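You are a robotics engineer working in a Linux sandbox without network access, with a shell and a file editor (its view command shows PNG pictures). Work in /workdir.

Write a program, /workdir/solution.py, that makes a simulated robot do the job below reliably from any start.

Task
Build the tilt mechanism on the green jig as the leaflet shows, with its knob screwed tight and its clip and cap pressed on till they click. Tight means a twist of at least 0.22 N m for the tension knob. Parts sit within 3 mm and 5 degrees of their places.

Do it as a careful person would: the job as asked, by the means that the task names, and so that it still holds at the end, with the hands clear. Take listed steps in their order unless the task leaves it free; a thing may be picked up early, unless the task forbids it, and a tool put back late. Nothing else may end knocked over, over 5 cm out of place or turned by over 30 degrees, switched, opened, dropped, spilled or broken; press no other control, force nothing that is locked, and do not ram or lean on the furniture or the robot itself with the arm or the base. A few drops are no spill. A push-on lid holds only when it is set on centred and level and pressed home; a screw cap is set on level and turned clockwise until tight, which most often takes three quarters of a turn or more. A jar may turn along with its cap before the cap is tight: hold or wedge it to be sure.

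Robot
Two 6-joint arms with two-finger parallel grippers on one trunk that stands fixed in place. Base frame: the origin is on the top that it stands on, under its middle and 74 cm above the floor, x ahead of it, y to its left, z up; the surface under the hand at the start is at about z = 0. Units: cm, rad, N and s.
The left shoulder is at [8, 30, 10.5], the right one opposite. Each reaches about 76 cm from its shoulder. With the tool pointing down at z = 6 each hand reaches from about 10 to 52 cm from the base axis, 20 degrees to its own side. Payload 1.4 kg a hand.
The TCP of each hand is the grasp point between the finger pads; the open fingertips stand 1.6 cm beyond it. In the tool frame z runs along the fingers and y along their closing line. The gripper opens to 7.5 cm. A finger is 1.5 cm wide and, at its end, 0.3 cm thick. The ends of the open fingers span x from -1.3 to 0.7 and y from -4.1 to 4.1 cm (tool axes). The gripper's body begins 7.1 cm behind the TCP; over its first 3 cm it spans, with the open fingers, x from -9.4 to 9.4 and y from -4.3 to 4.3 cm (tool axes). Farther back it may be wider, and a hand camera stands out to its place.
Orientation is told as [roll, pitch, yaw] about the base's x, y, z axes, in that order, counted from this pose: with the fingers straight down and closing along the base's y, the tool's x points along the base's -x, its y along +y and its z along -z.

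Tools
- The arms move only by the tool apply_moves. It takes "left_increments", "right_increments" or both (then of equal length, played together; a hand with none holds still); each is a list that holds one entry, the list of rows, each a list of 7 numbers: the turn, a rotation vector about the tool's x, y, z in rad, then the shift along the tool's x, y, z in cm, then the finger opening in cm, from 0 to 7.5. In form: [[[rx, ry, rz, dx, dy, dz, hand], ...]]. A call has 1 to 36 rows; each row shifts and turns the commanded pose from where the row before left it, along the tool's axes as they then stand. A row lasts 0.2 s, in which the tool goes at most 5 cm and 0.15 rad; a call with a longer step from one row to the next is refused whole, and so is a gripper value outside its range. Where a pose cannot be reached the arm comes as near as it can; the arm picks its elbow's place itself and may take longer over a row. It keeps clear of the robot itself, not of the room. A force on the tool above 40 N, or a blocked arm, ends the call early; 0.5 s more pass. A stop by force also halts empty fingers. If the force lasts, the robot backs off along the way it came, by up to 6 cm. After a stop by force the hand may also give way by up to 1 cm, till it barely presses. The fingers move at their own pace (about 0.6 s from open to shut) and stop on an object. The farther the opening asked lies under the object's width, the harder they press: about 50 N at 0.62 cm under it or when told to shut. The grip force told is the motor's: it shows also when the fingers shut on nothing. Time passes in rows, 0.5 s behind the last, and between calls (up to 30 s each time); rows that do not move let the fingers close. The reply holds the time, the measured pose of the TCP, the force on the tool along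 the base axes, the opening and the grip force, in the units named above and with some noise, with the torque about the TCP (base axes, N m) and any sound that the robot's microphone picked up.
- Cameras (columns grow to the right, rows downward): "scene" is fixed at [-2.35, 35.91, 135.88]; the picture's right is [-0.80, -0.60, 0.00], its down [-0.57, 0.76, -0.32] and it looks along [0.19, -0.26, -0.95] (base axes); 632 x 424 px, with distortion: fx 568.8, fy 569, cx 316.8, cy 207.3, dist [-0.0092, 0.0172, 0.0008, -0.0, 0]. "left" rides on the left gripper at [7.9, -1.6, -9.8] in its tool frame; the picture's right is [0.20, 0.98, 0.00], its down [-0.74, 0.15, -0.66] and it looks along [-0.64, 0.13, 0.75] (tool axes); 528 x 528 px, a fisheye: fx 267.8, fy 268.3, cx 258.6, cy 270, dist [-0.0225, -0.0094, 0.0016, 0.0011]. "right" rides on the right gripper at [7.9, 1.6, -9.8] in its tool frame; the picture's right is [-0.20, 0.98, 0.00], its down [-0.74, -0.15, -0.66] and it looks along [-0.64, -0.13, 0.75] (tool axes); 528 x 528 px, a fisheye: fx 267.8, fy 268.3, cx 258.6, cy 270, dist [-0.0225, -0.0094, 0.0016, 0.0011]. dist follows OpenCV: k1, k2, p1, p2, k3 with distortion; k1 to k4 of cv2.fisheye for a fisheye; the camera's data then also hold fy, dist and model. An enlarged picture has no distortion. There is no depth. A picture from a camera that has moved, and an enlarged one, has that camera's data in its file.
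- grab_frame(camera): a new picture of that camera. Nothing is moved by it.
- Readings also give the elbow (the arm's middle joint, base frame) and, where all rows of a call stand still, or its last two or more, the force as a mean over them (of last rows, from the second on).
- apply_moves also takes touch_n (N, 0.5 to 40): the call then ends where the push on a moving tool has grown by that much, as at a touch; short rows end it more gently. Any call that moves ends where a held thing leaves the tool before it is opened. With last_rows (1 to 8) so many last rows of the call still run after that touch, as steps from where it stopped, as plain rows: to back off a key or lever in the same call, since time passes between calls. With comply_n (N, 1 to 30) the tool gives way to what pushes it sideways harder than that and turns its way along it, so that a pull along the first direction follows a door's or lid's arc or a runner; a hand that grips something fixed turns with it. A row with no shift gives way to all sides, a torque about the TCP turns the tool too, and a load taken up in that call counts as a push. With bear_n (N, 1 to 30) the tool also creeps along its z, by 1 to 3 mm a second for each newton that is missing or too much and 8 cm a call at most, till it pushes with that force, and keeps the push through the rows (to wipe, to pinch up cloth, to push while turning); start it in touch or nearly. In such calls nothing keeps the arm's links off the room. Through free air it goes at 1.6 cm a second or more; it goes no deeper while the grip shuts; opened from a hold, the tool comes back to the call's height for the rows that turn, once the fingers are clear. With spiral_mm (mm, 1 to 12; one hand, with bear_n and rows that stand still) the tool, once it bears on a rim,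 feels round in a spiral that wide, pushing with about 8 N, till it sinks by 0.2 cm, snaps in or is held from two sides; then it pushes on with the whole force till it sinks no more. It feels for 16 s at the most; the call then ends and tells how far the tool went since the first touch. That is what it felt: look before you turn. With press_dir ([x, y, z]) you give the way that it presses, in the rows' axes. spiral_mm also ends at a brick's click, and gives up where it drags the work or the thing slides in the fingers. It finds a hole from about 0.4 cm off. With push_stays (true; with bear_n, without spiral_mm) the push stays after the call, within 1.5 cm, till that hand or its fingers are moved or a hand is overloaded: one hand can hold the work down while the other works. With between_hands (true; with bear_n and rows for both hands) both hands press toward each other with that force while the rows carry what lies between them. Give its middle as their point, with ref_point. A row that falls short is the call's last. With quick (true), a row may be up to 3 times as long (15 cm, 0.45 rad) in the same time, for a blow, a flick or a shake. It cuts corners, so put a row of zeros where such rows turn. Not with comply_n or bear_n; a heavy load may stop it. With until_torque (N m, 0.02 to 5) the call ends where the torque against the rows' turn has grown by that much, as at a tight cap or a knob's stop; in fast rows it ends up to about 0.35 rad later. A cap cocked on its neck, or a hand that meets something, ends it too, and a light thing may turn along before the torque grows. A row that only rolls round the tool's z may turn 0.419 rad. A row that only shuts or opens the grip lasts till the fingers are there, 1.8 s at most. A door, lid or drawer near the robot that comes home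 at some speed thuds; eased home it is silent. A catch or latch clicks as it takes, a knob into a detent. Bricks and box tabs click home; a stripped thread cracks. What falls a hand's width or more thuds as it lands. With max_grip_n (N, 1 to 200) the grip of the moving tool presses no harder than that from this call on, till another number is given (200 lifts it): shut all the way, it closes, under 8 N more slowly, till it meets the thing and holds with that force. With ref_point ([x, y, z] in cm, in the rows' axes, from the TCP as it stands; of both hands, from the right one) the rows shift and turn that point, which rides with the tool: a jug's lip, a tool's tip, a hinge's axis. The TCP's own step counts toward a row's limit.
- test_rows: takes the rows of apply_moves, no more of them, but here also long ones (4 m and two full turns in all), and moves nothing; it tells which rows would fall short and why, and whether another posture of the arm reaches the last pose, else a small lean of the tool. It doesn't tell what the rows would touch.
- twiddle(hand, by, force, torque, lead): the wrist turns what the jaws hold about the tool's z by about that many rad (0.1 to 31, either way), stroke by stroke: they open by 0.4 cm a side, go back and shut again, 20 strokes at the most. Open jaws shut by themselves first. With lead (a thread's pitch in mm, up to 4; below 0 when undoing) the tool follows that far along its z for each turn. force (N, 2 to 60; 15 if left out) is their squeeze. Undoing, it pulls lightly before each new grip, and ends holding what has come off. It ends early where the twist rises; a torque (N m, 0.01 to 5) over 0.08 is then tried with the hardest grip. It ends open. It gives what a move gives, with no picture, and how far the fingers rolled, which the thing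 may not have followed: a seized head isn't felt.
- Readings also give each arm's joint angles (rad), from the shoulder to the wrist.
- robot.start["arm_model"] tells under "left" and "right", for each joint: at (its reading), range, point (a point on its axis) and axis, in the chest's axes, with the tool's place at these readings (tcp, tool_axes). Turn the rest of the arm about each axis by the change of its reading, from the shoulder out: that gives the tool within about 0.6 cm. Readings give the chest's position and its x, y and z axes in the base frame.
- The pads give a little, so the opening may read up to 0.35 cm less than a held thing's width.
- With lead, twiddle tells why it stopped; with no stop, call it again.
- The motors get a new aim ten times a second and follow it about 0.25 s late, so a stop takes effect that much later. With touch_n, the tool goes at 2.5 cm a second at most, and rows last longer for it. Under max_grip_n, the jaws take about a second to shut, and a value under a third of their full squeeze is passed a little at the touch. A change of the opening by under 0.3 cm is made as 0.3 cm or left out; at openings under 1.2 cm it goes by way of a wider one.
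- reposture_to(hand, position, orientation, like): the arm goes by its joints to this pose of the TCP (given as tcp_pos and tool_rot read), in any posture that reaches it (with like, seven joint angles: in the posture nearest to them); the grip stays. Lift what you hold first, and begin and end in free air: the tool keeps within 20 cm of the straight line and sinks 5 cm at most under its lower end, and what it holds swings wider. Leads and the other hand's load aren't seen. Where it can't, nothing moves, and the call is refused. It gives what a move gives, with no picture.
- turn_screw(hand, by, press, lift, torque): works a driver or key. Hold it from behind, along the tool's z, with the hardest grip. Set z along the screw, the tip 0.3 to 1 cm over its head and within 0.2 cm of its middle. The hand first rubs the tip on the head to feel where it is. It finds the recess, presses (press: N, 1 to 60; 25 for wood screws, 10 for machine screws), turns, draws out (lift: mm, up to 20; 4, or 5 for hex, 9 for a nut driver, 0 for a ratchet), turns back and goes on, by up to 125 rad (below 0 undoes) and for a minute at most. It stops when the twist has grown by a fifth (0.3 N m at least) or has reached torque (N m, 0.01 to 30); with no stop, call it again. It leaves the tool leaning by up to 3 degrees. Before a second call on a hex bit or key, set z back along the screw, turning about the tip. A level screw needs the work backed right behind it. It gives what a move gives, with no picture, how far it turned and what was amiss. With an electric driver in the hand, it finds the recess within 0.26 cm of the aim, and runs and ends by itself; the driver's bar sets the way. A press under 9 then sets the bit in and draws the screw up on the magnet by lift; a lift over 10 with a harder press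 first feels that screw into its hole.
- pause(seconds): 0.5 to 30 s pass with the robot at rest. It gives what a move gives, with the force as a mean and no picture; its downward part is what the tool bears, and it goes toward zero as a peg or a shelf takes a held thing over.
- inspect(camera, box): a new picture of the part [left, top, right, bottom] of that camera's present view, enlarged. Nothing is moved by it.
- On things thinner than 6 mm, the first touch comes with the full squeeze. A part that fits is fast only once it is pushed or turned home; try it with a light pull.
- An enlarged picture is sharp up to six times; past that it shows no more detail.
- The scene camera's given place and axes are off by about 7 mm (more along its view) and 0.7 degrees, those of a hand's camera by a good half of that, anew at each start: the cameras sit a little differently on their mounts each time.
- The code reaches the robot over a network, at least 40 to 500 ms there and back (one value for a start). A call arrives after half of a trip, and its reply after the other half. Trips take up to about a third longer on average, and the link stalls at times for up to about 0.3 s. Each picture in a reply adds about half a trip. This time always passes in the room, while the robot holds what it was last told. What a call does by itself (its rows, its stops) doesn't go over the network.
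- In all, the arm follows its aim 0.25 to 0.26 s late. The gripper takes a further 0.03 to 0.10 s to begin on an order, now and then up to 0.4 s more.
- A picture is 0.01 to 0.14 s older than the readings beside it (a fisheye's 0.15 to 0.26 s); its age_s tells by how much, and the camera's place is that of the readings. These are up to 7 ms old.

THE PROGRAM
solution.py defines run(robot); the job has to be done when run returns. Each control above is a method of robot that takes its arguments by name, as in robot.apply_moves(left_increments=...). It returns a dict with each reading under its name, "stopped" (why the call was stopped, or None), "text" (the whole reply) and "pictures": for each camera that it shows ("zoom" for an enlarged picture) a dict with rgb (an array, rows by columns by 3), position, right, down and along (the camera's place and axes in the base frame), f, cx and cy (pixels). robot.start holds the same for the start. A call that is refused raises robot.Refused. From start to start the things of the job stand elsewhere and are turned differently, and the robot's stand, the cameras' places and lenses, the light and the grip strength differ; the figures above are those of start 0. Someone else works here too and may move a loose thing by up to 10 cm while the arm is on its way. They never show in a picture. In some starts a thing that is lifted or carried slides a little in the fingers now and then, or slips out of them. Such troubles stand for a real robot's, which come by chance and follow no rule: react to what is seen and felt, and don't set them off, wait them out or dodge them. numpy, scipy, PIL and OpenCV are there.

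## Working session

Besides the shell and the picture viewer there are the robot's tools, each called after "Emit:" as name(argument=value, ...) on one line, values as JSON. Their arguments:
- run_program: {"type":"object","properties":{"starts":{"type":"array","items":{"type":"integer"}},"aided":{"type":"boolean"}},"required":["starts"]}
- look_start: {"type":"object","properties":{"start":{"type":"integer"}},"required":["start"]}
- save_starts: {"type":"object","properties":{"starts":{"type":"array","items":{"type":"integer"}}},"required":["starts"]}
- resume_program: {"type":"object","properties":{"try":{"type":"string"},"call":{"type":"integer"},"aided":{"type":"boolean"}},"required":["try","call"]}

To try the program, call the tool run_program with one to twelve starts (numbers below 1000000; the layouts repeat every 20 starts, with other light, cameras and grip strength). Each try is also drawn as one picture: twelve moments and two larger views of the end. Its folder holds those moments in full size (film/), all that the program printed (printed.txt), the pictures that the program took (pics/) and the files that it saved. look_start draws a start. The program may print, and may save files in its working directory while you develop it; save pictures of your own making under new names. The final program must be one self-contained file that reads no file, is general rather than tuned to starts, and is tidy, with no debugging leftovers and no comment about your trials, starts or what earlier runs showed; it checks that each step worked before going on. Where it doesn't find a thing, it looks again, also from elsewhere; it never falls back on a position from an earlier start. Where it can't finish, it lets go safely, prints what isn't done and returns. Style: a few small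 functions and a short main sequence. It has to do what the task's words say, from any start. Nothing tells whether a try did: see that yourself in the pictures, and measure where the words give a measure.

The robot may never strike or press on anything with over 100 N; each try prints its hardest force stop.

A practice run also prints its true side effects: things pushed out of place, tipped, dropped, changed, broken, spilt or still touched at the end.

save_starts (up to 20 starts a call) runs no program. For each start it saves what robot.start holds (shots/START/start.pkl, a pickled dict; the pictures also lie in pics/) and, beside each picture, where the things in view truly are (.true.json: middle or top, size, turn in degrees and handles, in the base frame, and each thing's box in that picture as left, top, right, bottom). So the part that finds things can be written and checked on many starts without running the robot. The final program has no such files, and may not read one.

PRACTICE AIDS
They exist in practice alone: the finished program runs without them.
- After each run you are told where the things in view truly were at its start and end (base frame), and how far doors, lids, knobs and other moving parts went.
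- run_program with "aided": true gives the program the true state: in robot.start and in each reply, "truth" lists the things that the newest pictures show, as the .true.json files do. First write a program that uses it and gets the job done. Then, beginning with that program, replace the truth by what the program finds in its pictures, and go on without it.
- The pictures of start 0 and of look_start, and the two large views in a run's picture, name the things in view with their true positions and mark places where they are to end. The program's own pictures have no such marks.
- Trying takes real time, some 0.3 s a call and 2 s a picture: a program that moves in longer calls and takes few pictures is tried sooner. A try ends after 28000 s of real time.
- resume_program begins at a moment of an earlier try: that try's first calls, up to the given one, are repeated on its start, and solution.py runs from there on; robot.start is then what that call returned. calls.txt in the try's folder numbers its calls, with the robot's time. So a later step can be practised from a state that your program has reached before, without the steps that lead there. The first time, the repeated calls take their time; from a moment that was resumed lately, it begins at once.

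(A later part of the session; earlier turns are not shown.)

```bash
cd /workdir/src; cat c_models.py d_arm.py
```

```text
# ---------------------------------------------------------------- the hand, the jig and the parts

STUD = np.array([0.0, -6.2, 0.0])
STUD_TOP = 12.1
PIVOT = np.array([0.0, -0.47, 4.0])
GREEN, WHITE = np.array([-0.8, 1.2, -0.4]), np.full(3, 0.58)


@functools.lru_cache(maxsize=None)
def hand_shape(width, side):
    """The gripper at this opening with its camera, in the tool's frame; only the fingers have marks."""
    hand = Shape()
    for way in (-1, 1):
        def at(x, out, z):
            return np.array([x, way * (width / 2 + out), z])
        hand.line(at(0.5, 0, 1.6), at(-0.48, 0, 1.6), pitch=0.1).line(at(-0.48, 0, 1.6), at(-2.51, 0, -0.9), pitch=0.15)
        hand.line(at(0.66, 0, 1.6), at(0.66, 0.26, 1.6), pitch=0.08)
        hand.line(at(0.7, 0.31, 1.4), at(0.7, 0.754, -1.164), pitch=0.15)
        hand.line(at(0.7, 0.754, -1.164), at(0.77, 1.449, -3), pitch=0.15)
        tip, waist, root = ([at(x, out, z) for x in xs for out in outs] for z, xs, outs in (
            (1.6, (-0.48, 0.66), (0, 0.26)), (-1.16, (-2.72, 0.7), (0, 0.75)), (-6, (-9, 0.75), (0.2, 2.6))))
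        hand.solid(np.array(tip + waist)).solid(np.array(waist + root))
    hand.block((-9.5, 0.7), (-4.3, 4.3), (-9, -6.4)).block((-8, -1), (-3.2, 3.2), (-18, -9))
    return hand


def camera_shape(side):
    return Shape().block((6, 11.2), (-1.6 * side - 2.2, -1.6 * side + 2.2), (-13.5, -8.2))


def jig_shape():
    jig = Shape().block((-8.98, 8.98), (-11.98, 11.98), (0.06, 0.95)).block((-7.6, 7.6), (-10.2, 10.2), (0.9, 1.3))
    jig.slab(rectangle(0, 0, 9.0, 11.98), 0.09, 0.93, GREEN).slab(rectangle(0, 0, 7.6, 10.2), 1.0, 1.3, -GREEN)
    jig.loop(rectangle(-5.2, -5.5, 0.815, 2.216, 1.32), WHITE, 0.2)
    for x, y in rectangle(0, 0, 6.0, 8.8):
        jig.ring((x, y, 2.1), 0.2, tint=WHITE)
    for way in (-1, 1):
        jig.solid(np.array([(way * x, PIVOT[1] + y, z) for x in (2.93, 3.3)
                            for y, z in ((-2.6, 1.3), (2.6, 1.3), (-1.5, 5.3), (1.5, 5.3))]))
    jig.ring(STUD + 2.8 * Z, 1.11, tint=WHITE)
    return jig.round([(0.395, 2.8), (0.395, STUD_TOP - 0.1), (0.3, STUD_TOP)], middle=STUD)


def jig_rim():
    rim = Shape()
    for way in (-1, 1):
        rim.block((way * 7.6, way * 9), (-12, 12), (0.5, 1)).block((-9, 9), (way * 10.2, way * 12), (0.5, 1))
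    return rim


def leaflet_shape():
    sheet = np.array([(-9.6, -21, 0.3), (-9.6, 21, 0.3), (3.5, 21, 26.5), (3.5, -21, 26.5)])
    return Shape().loop(sheet, pitch=1.0).solid(np.vstack([sheet, [(9.6, -21, 0), (9.6, 21, 0)]]))


def rest_shape():
    """The wooden rest of the pin and the clip, in the pin's frame."""
    return Shape().block((-0.5, 7.5), (-6.9, 2.1), (-2.6, -1.6)).block((1.0, 7.0), (-0.8, 0.8), (-1.6, 0.1))


def robot_shape():
    """The mast and the arms' feet, in the base frame."""
    body = Shape().round([(6.5, 0), (6.5, 3)]).round([(3.5, 3), (3.5, 40)])
    for y in (-30, 30):
        body.round([(6.0, 0), (6.0, 15)], middle=np.array([6, y, 0])).block((2, 10), (y / 2, y), (0, 0.6))
    return body


def washer_shape(radius, height, hole, bevel):
    washer = Shape().round([(radius, bevel), (radius, height - bevel)])
    return washer.ring(Z * (height - bevel), hole)


def cup_shape():
    cup = Shape().tube(Z * 0.03, Z * 1.15, 2.1).ring(Z * 0.03, 2.1).ring(Z * 1.15, 2.1)
    cup.ring(Z * 1.2, 1.877).ring(Z * 1.1, 1.777).ring(Z * 0.3, 0.464)
    spokes = circle(Z, 12)
    for start, end in zip(spokes, np.roll(spokes, 1, axis=0)):
        cup.solid(np.array([radius * spoke + Z * z for spoke in (start, end) for radius in (1.85, 2.1) for z in (0.1, 1.12)]))
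    return cup.solid(np.vstack([2.1 * spokes + Z * z for z in (0.03, 0.27)]))


def spring_shape():
    return Shape().round([(1.7, 0.24), (1.7, 3.76)]).ring(Z * 3.76, 1.2)


def knob_shape():
    angles = np.arange(48) * np.pi / 24
    spokes = np.c_[np.cos(angles), np.sin(angles), np.zeros(48)]
    knob = Shape().ring(Z * 3.0, 1.128)
    for radius, z in ((2.4, 0.02), (2.4, 2.79), (2.2, 3.0)):
        knob.loop(spokes * (radius + 0.094 * np.cos(8 * angles))[:, None] + Z * z)
    for spoke in spokes[::6]:
        knob.tube(1.77 * spoke + Z * 0.1, 1.77 * spoke + Z * 2.7, 0.725)
    return knob.solid(np.vstack([radius * spokes[::6] + Z * z for radius, z in ((2.47, 0), (2.47, 2.75), (2.25, 2.97))]))


def cap_shape():
    return Shape().round([(1.6, 0.79), (1.6, 1.59), (1.4, 1.8)]).round([(1.03, 0.08), (1.03, 0.79)])


def housing_shape():
    housing = Shape().prism(rectangle(-6.255, 0, 8.615, 2.8), 0.03, 2.58).ring(Z * 2.58, 0.43)
    housing.round([(1.865, 2.58), (1.865, 5.19)], middle=-10.14 * X).ring((-10.14, 0, 5.19), 1.508)
    return housing.ring((-5.7, -2.8, 1.25), 0.43, Y).ring((-5.7, 2.8, 1.25), 0.43, Y)


def lever_shape():
    lever = Shape().prism(rectangle(0, 0, 1.1, 0.985), 0.03, 1.35)
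    for start, end in ((-9.1, -1.1), (1.1, 2.86)):
        lever.round([(0.37, start), (0.37, end)], X, 0.7 * Z)
    paddle = np.array([(-9.1, -0.87), (-9.1, 0.87), (-13.07, 1.43), (-13.95, 0.75), (-13.95, -0.75), (-13.07, -1.43)])
    return lever.slab(paddle, 0.2, 1.25, -WHITE, 0.2).solid(np.array([(x, y, z) for x, y in paddle for z in (0.2, 1.25)]))


def pin_shape():
    pin = Shape().round([(0.79, -1.475), (0.9, -1.37), (0.9, -0.08)], X).round([(0.403, 0), (0.403, 6.72)], X)
    return pin.round([(0.288, 6.72), (0.288, 7.59)], X).round([(0.403, 7.59), (0.403, 7.7), (0.2, 8.25)], X)


def clip_shape():
    clip = Shape().prism(rectangle(0, 0, 0.594, 1.186), 4.456, 5.58).prism(rectangle(0, 0, 0.329, 1.2), 3.054, 4.456)
    for way in (-1, 1):
        clip.prism(rectangle(0, way * 0.755, 0.329, 0.445), 0.0, 3.054)
    return clip


class Hold:
    """A way to hold a part: where the fingertips' middle comes on it, its width there, the yaws and leans."""

    def __init__(self, tips, width, yaws=np.arange(24) * np.pi / 12, leans=np.arange(-0.25, 0.7, 0.1), cost=0.0, force=200):
        self.tips, self.width, self.yaws, self.leans, self.cost, self.force = tips, width, yaws, leans, cost, force


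class Thing:
    """Something to be found: its shape, its height where it lies about, and its colour beside the table's.

    The colour is (brightness, red over green, green over blue, spread of the brightness), as logarithms.
    It is looked for on the patch, which is the whole shape if none is given.
    """

    def __init__(self, name, shape, colour, symmetry=1, lying=0.0, patch=None):
        self.name, self.shape, self.colour, self.symmetry, self.lying = name, shape, np.array(colour), symmetry, lying
        self.patch = patch or shape
        self.middle = (self.patch.skin.min(axis=0) + self.patch.skin.max(axis=0)) / 2
        self.size = norm(self.patch.skin - self.middle, axis=1).max()

    def spread(self, yaw=0.3, height=0.15):
        """How unsure the pose is while the thing stands somewhere near a guess."""
        return np.array([0.01, 0.01, 0.001 if self.symmetry == ROUND else yaw * self.symmetry, 3.0, 3.0, height])

    def turned_like(self, frame, other):
        """The pose that looks the same as frame and is turned most like the other."""
        turn = heading(other) - heading(frame)
        return frame @ flat(yaw=turn if self.symmetry == ROUND else turn - wrap(turn, 2 * np.pi / self.symmetry))


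class Part(Thing):
    """A thing to be built in: its seat on the jig, the step at which it enters there, and the ways to hold it."""

    def __init__(self, name, shape, colour, seat, entry, holds, symmetry=1, lying=0.0):
        super().__init__(name, shape, colour, symmetry, lying)
        self.seat, self.entry, self.holds = seat, np.array(entry, float), holds
        self.way = -self.entry / norm(self.entry)

    def before(self, margin):
        """The step from the seat to where the part is this far from entering."""
        return self.entry - margin * self.way


def on_stud(name, shape, colour, height, hold, symmetry, yaw=0.0):
    return Part(name, shape, colour, flat(STUD + height * Z, yaw), (STUD_TOP - height) * Z, [hold], symmetry)


ROUND = 24
BOTH_WAYS = (0.0, np.pi)
JIG = Thing("green jig", jig_shape(), (-0.3, -0.38, 0.07, 0.5), patch=jig_rim())
ROBOT, LEAFLET, REST = robot_shape(), leaflet_shape(), rest_shape()
STOP = Part("rubber stop", washer_shape(1.1, 1.5, 0.4, 0.1), (0.37, -0.08, -0.08, 0.35), flat((0, 7.4, 1.3)), 1.1 * Z,
            [Hold(0.45 * Z, 2.2, force=18)], ROUND)
LEVER = Part("height lever", lever_shape(), (-0.3, -0.11, -0.18, 1.0), flat((0, 4.02, 1.3)), 1.35 * Z,
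             [Hold(0.35 * Z, 1.97, BOTH_WAYS, (0.15, 0.25, 0.35, 0.45, 0.55))])
HOUSING = on_stud("rocker housing", housing_shape(), (-0.1, -0.13, -0.2, 0.5), 2.8,
                  Hold((-10.14, 0, 3.0), 3.73, np.arange(2, 11) * np.pi / 12), 1, -np.pi / 2)
PIN = Part("pivot pin", pin_shape(), (-0.2, 0.08, 0.45, 0.6), flat(PIVOT - 3.3 * X), -8.25 * X,
           [Hold((-1.0, 0, -0.55), 1.8, (0.0,), (0.45, 0.55))], lying=2.6)
CLIP = Part("pin clip", clip_shape(), (-0.25, 0.7, -0.05, 0.6), flat(PIVOT * Y + (3.85, 0, 1.3)), 4.0 * Z,
            [Hold(4.6 * Z, 2.37, BOTH_WAYS), Hold(4.6 * Z, 1.19, (-np.pi / 2, np.pi / 2), cost=0.5)], 2, lying=1.0)
CUP = on_stud("spring cup", cup_shape(), (0.2, -0.11, -0.15, 0.6), 5.38, Hold(0.35 * Z, 4.2), ROUND)
SPRING = on_stud("tension spring", spring_shape(), (-0.3, -0.36, -0.52, 0.6), 5.68, Hold(1.4 * Z, 3.4), ROUND)
DISC = on_stud("thrust disc", washer_shape(1.9, 0.9, 0.43, 0.08), (0.5, -0.1, -0.13, 0.35), 9.68, Hold(0.3 * Z, 3.8), ROUND)
KNOB = on_stud("tension knob", knob_shape(), (-0.75, -0.11, -0.19, 0.45), 10.58,
               Hold(0.6 * Z, 4.99, np.arange(8) * np.pi / 4), 8)
CAP = Part("knob cap", cap_shape(), (-0.1, 0.38, 0.5, 0.5), flat(STUD + 12.8 * Z), 0.8 * Z, [Hold(1.0 * Z, 3.2)], ROUND)
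PARTS = [STOP, LEVER, HOUSING, PIN, CLIP, CUP, SPRING, DISC, KNOB, CAP]


# ---------------------------------------------------------------- arms

FLAW_SPREAD = np.r_[[0.04] * 6, 1e-4, [7e-4] * 3, [2e-3] * 2, [0.007] * 3, [0.6] * 3, 0.002, 0.002, 0.02, 1.5, 1.5, 0.1]
VIEW_SPREAD = np.r_[[0.004] * 3, [0.1] * 3]


class Chain:
    """An arm's nominal kinematics in the base frame, for many postures at once."""

    def __init__(self, model, chest):
        used = np.any(model["axis"], axis=1)
        self.rest, self.limits = np.array(model["at"])[used], np.array(model["range"])[used]
        self.points = carry(chest, np.array(model["point"])[used])
        self.axes = np.array(model["axis"])[used] @ chest[:3, :3].T
        self.axes /= norm(self.axes, axis=1, keepdims=True)
        self.tool = chest @ pose(model["tcp"], squared(model["tool_axes"]))
        self.twists = np.zeros((6, 4, 4))
        for twist, point, axis in zip(self.twists, self.points, self.axes):
            twist[:3, :3], twist[:3, 3] = np.cross(np.eye(3), axis), np.cross(point, axis)

    def links(self, joints):
        """The points on the joints' axes, these axes, and the tool's pose."""
        angles = (joints - self.rest)[..., None, None]
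        turns = np.eye(4) + np.sin(angles) * self.twists + (1 - np.cos(angles)) * (self.twists @ self.twists)
        for joint in range(1, 6):
            turns[..., joint, :, :] = turns[..., joint - 1, :, :] @ turns[..., joint, :, :]
        points = (turns[..., :3, :3] @ self.points[..., None])[..., 0] + turns[..., :3, 3]
        return points, (turns[..., :3, :3] @ self.axes[..., None])[..., 0], turns[..., 5, :, :] @ self.tool

    def forward(self, joints):
        """The tool's pose, and for each joint how it turns and shifts the tool."""
        points, axes, tool = self.links(joints)
        return tool, np.concatenate([axes, np.cross(axes, tool[..., None, :3, 3] - points)], axis=-1)

    def solve(self, goals, joints, forward=None):
        """Joint angles for these poses, and how far they stay inside their limits (-1 if there are none)."""
        weights = np.r_[[20.0] * 3, [1.0] * 3]
        for _ in range(25):
            tool, rates = (forward or self.forward)(joints)
            miss, rates = gap(tool, goals) * weights, rates * weights
            if np.abs(miss).max() < 1e-3:
                break
            step = np.linalg.solve(rates @ np.swapaxes(rates, -1, -2) + np.eye(6), rates @ miss[..., None])[..., 0]
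            joints = joints + step / np.maximum(1, np.abs(step).max(axis=-1, keepdims=True) / 0.4)
        slack = np.minimum(joints - self.limits[:, 0], self.limits[:, 1] - joints).min(axis=-1)
        return joints, np.where(norm(miss, axis=-1) < 0.02, slack, -1.0)

    def seeds(self, goals):
        """Rough joint angles for these poses of the base frame."""
        wrist = carry(inv(self.tool), self.points[5])
        out = goals[..., :3, :3] @ wrist + goals[..., :3, 3] - self.points[0]
        bearing = np.arctan2(out[..., 1], out[..., 0])
        yaw = np.arctan2(-goals[..., 0, 1], goals[..., 1, 1])
        joints = np.broadcast_to(self.rest, bearing.shape + (6,)).copy()
        joints[..., 0] = bearing * self.axes[0, 2]
        joints[..., 5] = wrap(yaw - bearing) * self.axes[5, 2]
        return joints


class Arm:
    """One arm with its hand camera. What it sees of the jig and of its own fingers corrects its poses."""

    def __init__(self, robot, name):
        start = robot.start
        self.robot, self.name, self.side = robot, name, 1 if name == "left" else -1
        self.chain = Chain(start["arm_model"][name], pose(start["chest position"], squared(start["chest axes"])))
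        self.base, self.flaws, self.views, self.finger_fit = np.eye(4), np.zeros(24), [], None
        self.joints, self.grip, self.sounds = self.chain.rest, 7.5, []
        self.read(start)
        self.aim = self.reading
        self.given_mount = inv(self.reading) @ camera_pose(start["pictures"][name])

    def read(self, reply):
        axes = Rotation.from_euler("xyz", reply[self.name + "_tool_rot"]).as_matrix() @ DOWN
        self.reading = pose(reply[self.name + "_tcp_pos"], axes)
        self.joints = self.chain.solve(self.reading, np.delete(reply[self.name + "_joint angles"], 2))[0]
        self.width, self.force = reply[self.name + "_grip_width"], np.array(reply[self.name + "_ft_force"])
        self.torque = np.array(reply[self.name + "_wrist_torque"])
        self.sounds += [line for line in reply["text"].splitlines() if line.startswith("heard")]
        self.reply = reply

    def forward(self, joints, flaws=None):
        """The tool's true pose: the joints have offsets and sag, and the jig is not quite where it seemed."""
        flaws = self.flaws if flaws is None else flaws
        sag = self.chain.forward(joints)[1][..., 5] * flaws[6:12]
        tool, rates = self.chain.forward(joints + flaws[:6] + sag)
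        return nudged(self.base, flaws[18:]) @ tool, rates

    def mount(self, flaws=None):
        flaws = self.flaws if flaws is None else flaws
        return inv(nudged(np.eye(4), flaws[12:18])) @ self.given_mount

    @property
    def tool(self):
        return self.forward(self.joints)[0]

    def solve(self, goals, joints=None):
        return self.chain.solve(goals, self.chain.seeds(inv(self.base) @ goals) if joints is None else joints, self.forward)

    def calibrate(self):
        """Fits the flaws to all views of the jig and to the view of the fingers."""
        def misses(scaled):
            flaws, result = scaled * FLAW_SPREAD, [scaled]
            if self.views:
                joints, cameras = (np.array(column) for column in zip(*self.views))
                result.append((gap(self.forward(joints, flaws)[0], cameras @ inv(self.mount(flaws))) / VIEW_SPREAD).ravel())
            if self.finger_fit:
                weights = np.linalg.cholesky(inv(self.finger_fit.covariance + np.diag(VIEW_SPREAD / 10) ** 2)).T
                result.append(weights @ gap(nudged(np.eye(4), flaws[12:18]), self.finger_fit.pose))
            return np.concatenate(result)
        self.flaws = least_squares(misses, self.flaws / FLAW_SPREAD, loss="soft_l1", f_scale=3.0, max_nfev=20).x * FLAW_SPREAD

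    def look(self, point=None, radius=0.0):
        tool = self.tool
        hand = (hand_shape(round(self.width, 1), self.side), tool)
        return shoot(self.robot, self.name, tool @ self.mount(), point, radius, [hand])

    def rest(self, seconds=0.5):
        self.read(self.robot.pause(seconds=seconds))

    def row_to(self, aim):
        """The row that takes the commanded pose to aim, rounded as the robot takes it."""
        step = inv(self.aim) @ aim
        turn, shift = rotvec(step).round(3), step[:3, 3].round(2)
        self.aim = self.aim @ pose(shift, rot(turn))
        return [*turn.tolist(), *shift.tolist(), self.grip], self.aim

    def play(self, aims, **options):
        """Leads the commanded pose through these nominal poses; tells whether it got through unstopped."""
        rows = []
        for aim in aims:
            start, step = self.aim, gap(self.aim, aim)
            count = int(max(norm(step[:3]) / 0.145, norm(step[3:]) / 4.5)) + 1
            rows += [self.row_to(nudged(start, step * (row + 1) / count)) for row in range(count)]
        for first in range(0, len(rows), 36):
            steps, aims = zip(*rows[first:first + 36])
            self.read(self.robot.apply_moves(**{self.name + "_increments": [list(steps)]}, **options))
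            if self.reply["stopped"] or np.abs(gap(aims[-1], self.reading) * [20, 20, 20, 1, 1, 1]).max() > 3.0:
                self.aim = self.reading
                return False
        return True

    def swing(self, postures, pace=3.0):
        """Goes through these postures, straight in the joints."""
        aims, here = [], self.chain.solve(self.aim, self.joints)[0]
        for posture in postures:
            probe = self.chain.forward(np.linspace(here, posture, 13))[0]
            steps = gap(probe[:-1], probe[1:])
            count = 12 * max(norm(steps[:, :3], axis=1).max() / 0.11, norm(steps[:, 3:], axis=1).max() / pace)
            aims += list(self.chain.forward(np.linspace(here, posture, int(count) + 2)[1:])[0])
            here = posture
        return self.play(aims)

    def trace(self, tools, **options):
        """Leads the tool through these true poses, one to a row."""
        return self.play(self.chain.forward(self.solve(tools, np.tile(self.joints, (len(tools), 1)))[0])[0], **options)

    def error(self, goal):
        """The step from the pose that is read now to the one that would be read at the goal."""
        return gap(self.reading, self.chain.forward(self.solve(goal, self.joints)[0])[0])

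    def move(self, step, pace=1.5, **options):
        count = int(max(norm(step[3:]) / pace, norm(step[:3]) / 0.08)) + 1
        return self.play([nudged(self.aim, step * row / count) for row in range(1, count + 1)], **options)

    def glide(self, goal, pace=1.5, **options):
        """Goes straight to the goal, leaving behind whatever the arm pressed with."""
        return self.move(self.error(goal) + gap(self.aim, self.reading), pace, **options)

    def settle(self, goal, within=0.1, weights=np.ones(3), pace=1.5):
        """Glides to the goal and makes up for the joints' friction, in half steps since they stick and slip."""
        free = norm(self.error(goal)[3:]) < 0.4 or self.glide(goal, pace)
        for _ in range(7):
            error = self.error(goal)
            if not free or norm(error * np.r_[4, 4, 4, weights]) < within:
                break
            free = self.move(0.55 * error)
        return free

    def fingers(self, opening, **options):
        self.grip = float(np.clip(opening, 0, 7.5))
        return self.play([self.aim], **options)
```

```bash
cd /workdir/src; cat e_find.py f_plan.py g_cell.py
```

```text
# ---------------------------------------------------------------- searching the table

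CELLS = 3
CORNER = np.array([6.0, -68.0])
CHART = np.dstack([*np.mgrid[0:68 * CELLS, 0:136 * CELLS] / CELLS + CORNER[:, None, None], np.zeros((68 * CELLS, 136 * CELLS))])
HUES = np.array([[1 / 3, 1 / 3, 1 / 3], [1, -1, 0], [0, 1, -1]], np.float32)


def paint(canvas, outlines):
    """Fills the convex hulls of these lists of (row, column) points."""
    for points in outlines:
        hull = cv2.convexHull(np.clip(16 * points[:, ::-1], -1e6, 1e6).astype(np.int32))
        cv2.fillConvexPoly(canvas, hull, 1, shift=4)
    return canvas


def chart(picture, base, height, known):
    """The table as a map at this height: its colours beside the table's own, and where nothing known is in the way."""
    points, eye = carry(base, CHART + height * Z), picture.pose[:3, 3]
    pixels = picture.pixels(points).reshape(*CHART.shape[:2], 2)
    seen = picture.shows(pixels) & ((points - eye) @ picture.pose[:3, 2] > 0)
    corners = [carry(inv(base) @ place, hull) for shape, place in known + picture.blockers for hull in shape.hulls]
    eye = carry(inv(base), eye)
    shadows = [eye + (hull - eye) * (eye[2] - height) / np.maximum(eye[2] - hull[:, 2:], 0.5) for hull in corners]
    covered = paint(np.zeros(seen.shape, np.uint8), [(shadow[:, :2] - CORNER) * CELLS for shadow in shadows])
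    seen &= cv2.dilate(covered, np.ones((3, 3))) == 0
    colours = sample(picture.tone, pixels) @ HUES.T
    warmth = colours[..., 1] + colours[..., 2]
    table = seen & (warmth > 0.15)
    return colours - (np.median(colours[table], axis=0) if table.any() else 0), seen


def likeness(colours, colour):
    """How much each of these colours is like that one, from 0 to 1."""
    spread = np.r_[colour[3], [0.42 * norm(colour[1:3])] * 2]
    return np.exp(-(((colours - colour[:3]) / spread) ** 2).sum(axis=-1) / 2).astype(np.float32)


def summed(image, area):
    return cv2.filter2D(image, -1, area, borderType=cv2.BORDER_CONSTANT)


def guesses(thing, picture, base, known, count=4):
    """The likeliest poses of a thing by its colour and its footprint, as (score, pose), best first."""
    colours, seen = chart(picture, base, thing.lying + thing.middle[2], known)
    like, seen = likeness(colours, thing.colour) * seen, seen.astype(np.float32)
    half = int((thing.size + 1.5) * CELLS)
    yaws = np.arange(48) * np.pi / 24 if thing.symmetry == 1 else [0.0]
    scores = []
    for yaw in yaws:
        inside = paint(np.zeros((2 * half + 1,) * 2, np.float32),
                       [((hull - thing.middle) @ rot(-Z * yaw))[:, :2] * CELLS + half for hull in thing.patch.hulls])
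        around = cv2.dilate(inside, np.ones((9, 9))) - cv2.dilate(inside, np.ones((3, 3)))
        means = [summed(like, area) / np.maximum(summed(seen, area), least * area.sum())
                 for area, least in ((inside, 0.7), (around, 0.3))]
        scores.append(means[0] - 2 * means[1])
    best, which, found = np.max(scores, axis=0), np.argmax(scores, axis=0), []
    while len(found) < count and best.max() > max([0.1] + [0.5 * score for score, _ in found]):
        cell = np.unravel_index(np.argmax(best), best.shape)
        frame = flat(CHART[cell] + thing.lying * Z, yaws[which[cell]]) @ pose(-thing.middle * (1, 1, 0))
        found.append((best[cell], base @ frame))
        best[norm(CHART - CHART[cell], axis=2) < 1.5 + thing.size / 2] = 0
    return found


def close_ups(camera, thing, guess, reach):
    """New pictures of a thing: an enlarged one, after a whole one if that doesn't show it all."""
    zoom = camera.look(carry(guess, thing.middle), thing.size + reach + 0.5)
    return [zoom] if zoom.shows(zoom.pixels(carry(guess, thing.patch.skin))).mean() > 0.9 else [camera.look(), zoom]


def examine(camera, thing, guess, known):
    """Fits a thing near a rough guess, which may have it the wrong way round."""
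    pictures = close_ups(camera, thing, guess, 2.5)
    flip = pose(thing.middle) @ flat(yaw=np.pi) @ pose(-thing.middle)
    starts = (guess, guess @ flip) if thing.symmetry == 1 else (guess,)
    turns = {1: (0, -0.08, 0.08), 2: np.arange(12) * np.pi / 12, 8: (0, -0.26, 0.26), ROUND: (0,)}[thing.symmetry]
    spread = thing.spread(height=1.5 if thing is JIG else 0.15)
    fit = max((locate(thing.shape, pictures, start, spread, 2.5, turns, known) for start in starts), key=merit)
    note("examine", thing.name, getattr(camera, "name"), fit.share, fit.count, fit.pose[:3, 3], np.degrees(heading(fit.pose)), judge(thing, fit.pose))
    show(pictures[-1], (thing.shape, fit.pose))
    return fit


def cartons(picture, base, known):
    """Large patches of cardboard, as upright shapes in the base frame."""
    colours, seen = chart(picture, base, 0.0, known)
    brown = (seen & (colours[..., 1] + colours[..., 2] > 0.1)).astype(np.uint8)
    count, labels, sizes, _ = cv2.connectedComponentsWithStats(cv2.morphologyEx(brown, cv2.MORPH_OPEN, np.ones((3, 3))))
    boxes = Shape()
    for label in range(1, count):
        points = CHART[labels == label]
        if sizes[label, cv2.CC_STAT_AREA] > 50 * CELLS ** 2 and points[:, 0].max() > CHART[-3, 0, 0]:
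            outline = points[ConvexHull(points[:, :2]).vertices]
            boxes.solid(np.vstack([outline, outline + 10 * Z]))
    return boxes


# ---------------------------------------------------------------- planning

TIPS = np.array([0.2, 0.0, 1.6])
RAISE = 2.5
CAMERAS = {side: camera_shape(side) for side in (1, -1)}


def backed(tools, by=6.5):
    """These tool poses drawn back along the fingers."""
    return tools @ pose(-by * Z)


def hand_shapes(arm, width):
    return [(hand_shape(round(min(width, 7.5), 1), arm.side), np.eye(4)), (CAMERAS[arm.side], np.eye(4))]


def clearance(tools, movers, obstacles):
    """For each tool pose, the least distance of the shapes that ride with the tool from the obstacle points."""
    result = np.empty(len(tools))
    for index, tool in enumerate(tools):
        near = carry(inv(tool), obstacles[norm(obstacles - tool[:3, 3], axis=1) < 22])
        result[index] = min(shape.distance(carry(inv(place), near)).min(initial=9.0) for shape, place in movers)
    return result


def strain(arm, tools, lift, width, obstacles):
    """How awkward these tool poses are, also shifted by lift and drawn back; infinite where they can't be taken."""
    stations = (tools, shifted(tools, lift), backed(tools, 3.0), backed(tools))
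    joints, slack = arm.solve(tools)
    for others in stations[1:3]:
        slack = np.minimum(slack, arm.solve(others, joints)[1])
    cost = np.full(len(tools), np.inf)
    good = slack > 0.05
    slack = np.clip(arm.solve(stations[3], joints)[1], -0.1, slack)
    room = np.min([clearance(poses[good], hand_shapes(arm, width), obstacles) for poses in stations], axis=0)
    cost[good] = (10 * np.maximum(0, 0.2 - slack[good]) + 0.15 * joints[good, 5] ** 2
                  + 1.5 * np.maximum(0, 1.0 - room) + 40 * np.maximum(0, 0.1 - room))
    return cost


def withdrawn(arm, tool):
    """The tool's pose drawn back along the fingers, less far where the arm's reach ends."""
    tools = np.array([backed(tool, by) for by in (6.5, 5.0, 4.0, 3.0)])
    return tools[np.argmax(np.r_[arm.solve(tools[:-1])[1] > 0.04, True])]


def grasps_of(hold):
    """The tool's poses in the part's frame, by yaw in steps of 15 degrees and by lean."""
    return np.array([[hand_pose(hold.tips, step * np.pi / 12, lean) @ pose(-TIPS) for lean in hold.leans]
                     for step in range(ROUND)])


def hold_costs(arm, hold, place, lift, play, obstacles):
    """The strain of each grasp of this hold on a part at this place."""
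    grasps = grasps_of(hold)
    steps = np.round(np.multiply(hold.yaws, 12 / np.pi)).astype(int) % ROUND
    tools = (place @ grasps[steps]).reshape(-1, 4, 4)
    costs = np.full(grasps.shape[:2], np.inf)
    costs[steps] = strain(arm, tools, lift, hold.width + play, obstacles).reshape(len(steps), -1)
    return costs + hold.cost / 2 + np.abs(hold.leans) / 2 + 4 * np.maximum(0, np.abs(hold.leans) - 0.5)


class Plan:
    """Which arm takes a part and how, and where it brings it."""

    def __init__(self, cost=np.inf, arm=None, hold=None, grasp=None, goal=None):
        self.cost, self.arm, self.hold, self.grasp, self.goal = cost, arm, hold, grasp, goal


def survey_grasps(arms, part, place, lift, play, obstacles):
    return {(arm, hold): hold_costs(arm, hold, place, lift, play, obstacles) for arm in arms for hold in part.holds}


def best_plan(part, taking, leaving, goal):
    """The easiest grasp that serves both for taking the part and for leaving it at goal."""
    best = Plan()
    for (arm, hold), costs in taking.items():
        for turn in range(part.symmetry):
            total = costs + np.roll(leaving[arm, hold], -turn * ROUND // part.symmetry, axis=0)
            index = np.unravel_index(np.argmin(total), total.shape)
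            if total[index] < best.cost:
                best = Plan(total[index], arm, hold, grasps_of(hold)[index], goal @ flat(yaw=2 * np.pi * turn / part.symmetry))
    return best


def free_spots(part, obstacles):
    """Poses on the table before and beside the jig where the part has room around it."""
    yaws = np.arange(-2, 3) * np.pi / 4 + heading(part.seat) if part.symmetry == 1 else [0.0]
    spots = np.array([flat((x, y, 0), yaw) for x in np.arange(-22, 3, 4) for y in np.arange(-24, 25, 4) for yaw in yaws])
    room = clearance(spots, [(part.shape, np.eye(4))], obstacles)
    return spots[np.argsort(-np.minimum(room, 5) + norm(spots[:, :3, 3] + 12 * X, axis=1) / 50)[:min(30, (room > 2).sum())]]


def plan_carry(arms, part, start, obstacles):
    """The easiest way to bring the part from start to its seat, or else to a spot from which that is easier."""
    taking = survey_grasps(arms, part, start, RAISE * Z, 2.0, obstacles)
    seating = survey_grasps(arms, part, part.seat, part.before(1.3), 0.8, obstacles)
    best = best_plan(part, taking, seating, part.seat)
    if best.cost > 4.0:
        for spot in free_spots(part, obstacles) if part.lying == 0 else ():
            resting = survey_grasps(arms, part, spot, RAISE * Z, 2.0, obstacles)
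            plan = best_plan(part, taking, resting, spot)
            plan.cost += best_plan(part, resting, seating, part.seat).cost + 1.5
            best = min(best, plan, key=lambda one: one.cost)
            if best.cost < 4.5:
                break
    if best.cost > 30:
        raise Trouble(f"no hand can take the {part.name} where it lies")
    return best


def route(arm, goal, load, obstacles):
    """Postures that lead to the goal over all obstacles, rising no more than that takes."""
    end, slack = arm.solve(goal)
    if slack < 0:
        raise Trouble(f"the {arm.name} arm can't reach its goal")
    movers = hand_shapes(arm, arm.width) + load
    best = (-np.inf, [end])
    for first, second in sorted(itertools.product(np.arange(5) * 0.11, repeat=2), key=sum):
        postures = [np.maximum(joints - rise * np.eye(6)[1], arm.chain.limits[:, 0] + 0.05)
                    for joints, rise in ((arm.joints, first), (end, second))] + [end]
        tools = arm.forward(np.vstack([np.linspace(a, b, 2 + int(np.abs(b - a).max() / 0.06))
                                       for a, b in zip([arm.joints] + postures, postures)]))[0]
        height = np.min([(tools @ place @ np.c_[shape.skin, np.ones(len(shape.skin))].T)[:, 2].min(axis=1)
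                         for shape, place in movers], axis=0)
        room = np.minimum(clearance(tools, movers, obstacles), height - 2.0)
        away = [norm(gap(ending, tools) * [8, 8, 8, 1, 1, 1], axis=1) for ending in tools[[0, -1]]]
        needed = np.minimum(2.0, np.minimum(room[0] + 0.25 * away[0], room[-1] + 0.25 * away[1]) - 0.3)
        best = max(best, ((room - needed).min(), postures), key=lambda option: option[0])
        if best[0] > 0:
            break
    return best[1]


# ---------------------------------------------------------------- the work cell

SURE = 0.75
LEAST_SHARE = {JIG: 0.4, STOP: 0.55, LEVER: 0.4, HOUSING: 0.45, PIN: 0.45, CLIP: 0.25, CUP: 0.55, SPRING: 0.4, DISC: 0.6,
               KNOB: 0.38, CAP: 0.4}
SEARCH_ORDER = [CLIP, SPRING, CAP, PIN, HOUSING, KNOB, LEVER, CUP, DISC, STOP]


class SceneCamera:
    name = "scene"

    def __init__(self, robot):
        self.robot, self.pose = robot, camera_pose(robot.start["pictures"]["scene"])

    def look(self, point=None, radius=0.0):
        return shoot(self.robot, self.name, self.pose, point, radius)


class Cell:
    """The arms, the scene camera, the part in hand, and where everything else is believed to be."""

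    def __init__(self, robot):
        self.arms, self.scene = [Arm(robot, "left"), Arm(robot, "right")], SceneCamera(robot)
        self.base, self.places, self.fixtures, self.load = np.eye(4), {}, {ROBOT: np.eye(4)}, None

    def take_origin(self, jig):
        """From now on, tells all poses in the jig's frame."""
        self.base = inv(flat(jig[:3, 3] * (1, 1, 0), heading(jig)))
        self.places, self.fixtures = {JIG: np.eye(4)}, {ROBOT: self.base}
        self.scene.pose = self.base @ self.scene.pose
        for arm in self.arms:
            arm.base = self.base

    def shapes(self, but=None):
        return [(thing.shape, place) for thing, place in self.places.items() if thing is not but]

    def obstacles(self, but=None):
        return np.vstack([carry(place, shape.skin) for shape, place in self.shapes(but) + list(self.fixtures.items())])

    def travel(self, arm, goal):
        """Moves the other arm out of the way and this one to the goal."""
        for other in self.arms:
            if other is not arm:
                self.park(other)
        self.swing(arm, goal)

    def swing(self, arm, goal):
        load = [(self.load.part.shape, self.load.held)] if self.load and self.load.arm is arm else []
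        for _ in range(2):
            free = arm.swing(route(arm, goal, load, self.obstacles()))
            if load:
                self.load.check()
            if free:
                return
        raise Trouble(f"the {arm.name} arm is held up on its way")

    def park(self, arm):
        goal = arm.base @ hand_pose((8, 52 * arm.side, 17), 1.45 * arm.side, 0.2)
        if norm(gap(arm.tool, goal)[3:]) > 6:
            self.swing(arm, goal)


def view_of(cell, arm, point):
    """A tool pose from which the hand camera looks down on this point, or None."""
    out = point - carry(arm.base, arm.chain.points[0])
    for height, lean in itertools.product((30, 26, 22), (0.2, 0.35, 0.05, 0.5, -0.1, 0.65)):
        axes = hand_pose(Z, np.arctan2(out[1], out[0]), lean)[:3, :3]
        ray = axes @ (-0.25, 0, 0.97)
        tool = pose(point + ray * height / ray[2] - axes @ arm.given_mount[:3, 3], axes)
        if tool[2, 3] > 14 and arm.solve(tool)[1] > 0.08 and clearance([tool], hand_shapes(arm, 7.5), cell.obstacles())[0] > 4:
            return tool
    return None


def lookouts(cell):
    """Yields cameras that overlook the table: the scene camera, then the hands' cameras from place to place."""
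    for arm in cell.arms:
        cell.park(arm)
    arm.rest()
    yield cell.scene
    for arm in cell.arms:
        for x, y in ((22, 48), (46, 42), (28, 26), (48, 20), (38, 2), (18, 8)):
            tool = view_of(cell, arm, carry(cell.base, (x, y * arm.side, 0)))
            if tool is not None:
                arm.fingers(7.5)
                cell.travel(arm, tool)
                arm.rest()
                yield arm


def search(cell, camera, picture, thing, best=Fit(None)):
    """Looks closely at the likely places in the picture; the thing's pose, or None."""
    known = cell.shapes(thing) + [item for item in cell.fixtures.items() if item[0] is not REST]
    for score, guess in guesses(thing, picture, cell.base, known) if best.share < SURE else ():
        note("guess", thing.name, float(score), guess[:3, 3])
        best = max(best, examine(camera, thing, guess, known), key=lambda fit: fit.share * (fit.count > 15))
        if best.share > SURE:
            break
    return best.pose if best.share > LEAST_SHARE[thing] and best.count > 15 else None


def remember(cell, thing, place):
    cell.places[thing] = place
    if thing is PIN:
        cell.fixtures[REST] = place


def find(cell, things, cameras):
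    """Searches with these cameras, one after another, until all these things have a place."""
    for camera in cameras if any(thing not in cell.places for thing in things) else ():
        picture = camera.look()
        for thing in things:
            place = None if thing in cell.places else search(cell, camera, picture, thing)
            if place is not None:
                remember(cell, thing, place)
        if all(thing in cell.places for thing in things):
            break


def survey(cell):
    """Finds the jig, what stands behind it and the parts, as far as the scene camera shows them."""
    find(cell, [JIG], (cell.scene for _ in lookouts(cell)))
    if JIG not in cell.places:
        raise Trouble("the green jig is nowhere to be seen")
    cell.take_origin(cell.places[JIG])
    judge.base = cell.base
    fit = locate(JIG.shape, [cell.scene.look(np.zeros(3), 18)], np.eye(4), [0.012] * 3 + [1.5] * 3, 2.0)
    note("scene jig", fit.share, gap(np.eye(4), fit.pose))
    if fit.share > LEAST_SHARE[JIG]:
        cell.scene.pose = inv(fit.pose) @ cell.scene.pose
    picture = cell.scene.look()
    fit = locate(LEAFLET, [picture], pose(24 * X), [0.01, 0.01, 0.1, 15, 15, 0.5], 16, np.arange(-3, 4) * 0.04)
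    note("leaflet", fit.share, fit.pose[:3, 3])
    if fit.share > 0.35:
        cell.fixtures[LEAFLET] = fit.pose
    cell.fixtures[cartons(picture, cell.base, cell.shapes() + list(cell.fixtures.items()))] = cell.base
    find(cell, SEARCH_ORDER, [cell.scene])


def study_fingers(arm):
    """Finds how the hand camera sits, from pictures of the fingers."""
    for opening in (2.0, 4.0, 6.0):
        arm.fingers(opening)
        arm.rest()
        pictures = [Picture(picture.data, arm.given_mount) for picture in (arm.look(arm.tool[:3, 3], 4.5), arm.look())]
        fit = locate(hand_shape(round(arm.width, 2), arm.side), pictures, np.eye(4), [0.007] * 3 + [0.8] * 3, 1.6)
        note("fingers", arm.name, fit.share, gap(np.eye(4), fit.pose), arm.width)
        arm.finger_fit = max(fit, arm.finger_fit or fit, key=lambda one: one.share)
    arm.calibrate()


def viewpoints(cell, arm, count):
    """Tool poses from which the jig is seen, as unlike each other as the arm allows."""
    bearing = np.arctan2(*-carry(arm.base, arm.chain.points[0])[1::-1])
    tools = []
    for yaw, lean, roll, height in itertools.product((0, -0.5, 0.5, -1.0, 1.0), (0.35, 0.1, 0.55), (0, -0.3, 0.3), (24, 28)):
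        axes = hand_pose(Z, bearing + yaw, lean)[:3, :3] @ rot(X * roll)
        ray = axes @ (-0.36, 0, 0.93)
        tools.append(pose(ray * height / ray[2] - axes @ arm.given_mount[:3, 3], axes))
    tools = np.array(tools)
    joints, slack = arm.solve(tools)
    good = (slack > 0.08) & (tools[:, 2, 3] > 13) & (clearance(tools, hand_shapes(arm, 7.5), cell.obstacles()) > 4.5)
    if not good.any():
        raise Trouble(f"the {arm.name} hand can't get over the jig")
    tools, joints, chosen = tools[good], joints[good], [0]
    while len(chosen) < count:
        chosen.append(np.argmax(norm(joints[:, None] - joints[chosen], axis=2).min(axis=1)))
    return tools[chosen]


def study_jig(cell, arm):
    """Calibrates the arm on several views of the jig."""
    arm.fingers(7.5)
    for tool in viewpoints(cell, arm, 12):
        cell.travel(arm, tool)
        arm.rest()
        picture = arm.look()
        reach = 6.0 if len(arm.views) < 3 else 3.0
        fit = locate(JIG.shape, [picture], np.eye(4), [0.1] * 3 + [3.0] * 3, reach, (0, -0.07, 0.07))
        note("view", arm.name, fit.share, gap(np.eye(4), fit.pose))
        if fit.share > 0.6:
            arm.views.append((arm.joints, inv(fit.pose) @ picture.pose))
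            arm.calibrate()
        if len(arm.views) == 7:
            break
    if len(arm.views) < 4:
        raise Trouble(f"the {arm.name} camera doesn't see the jig")
```

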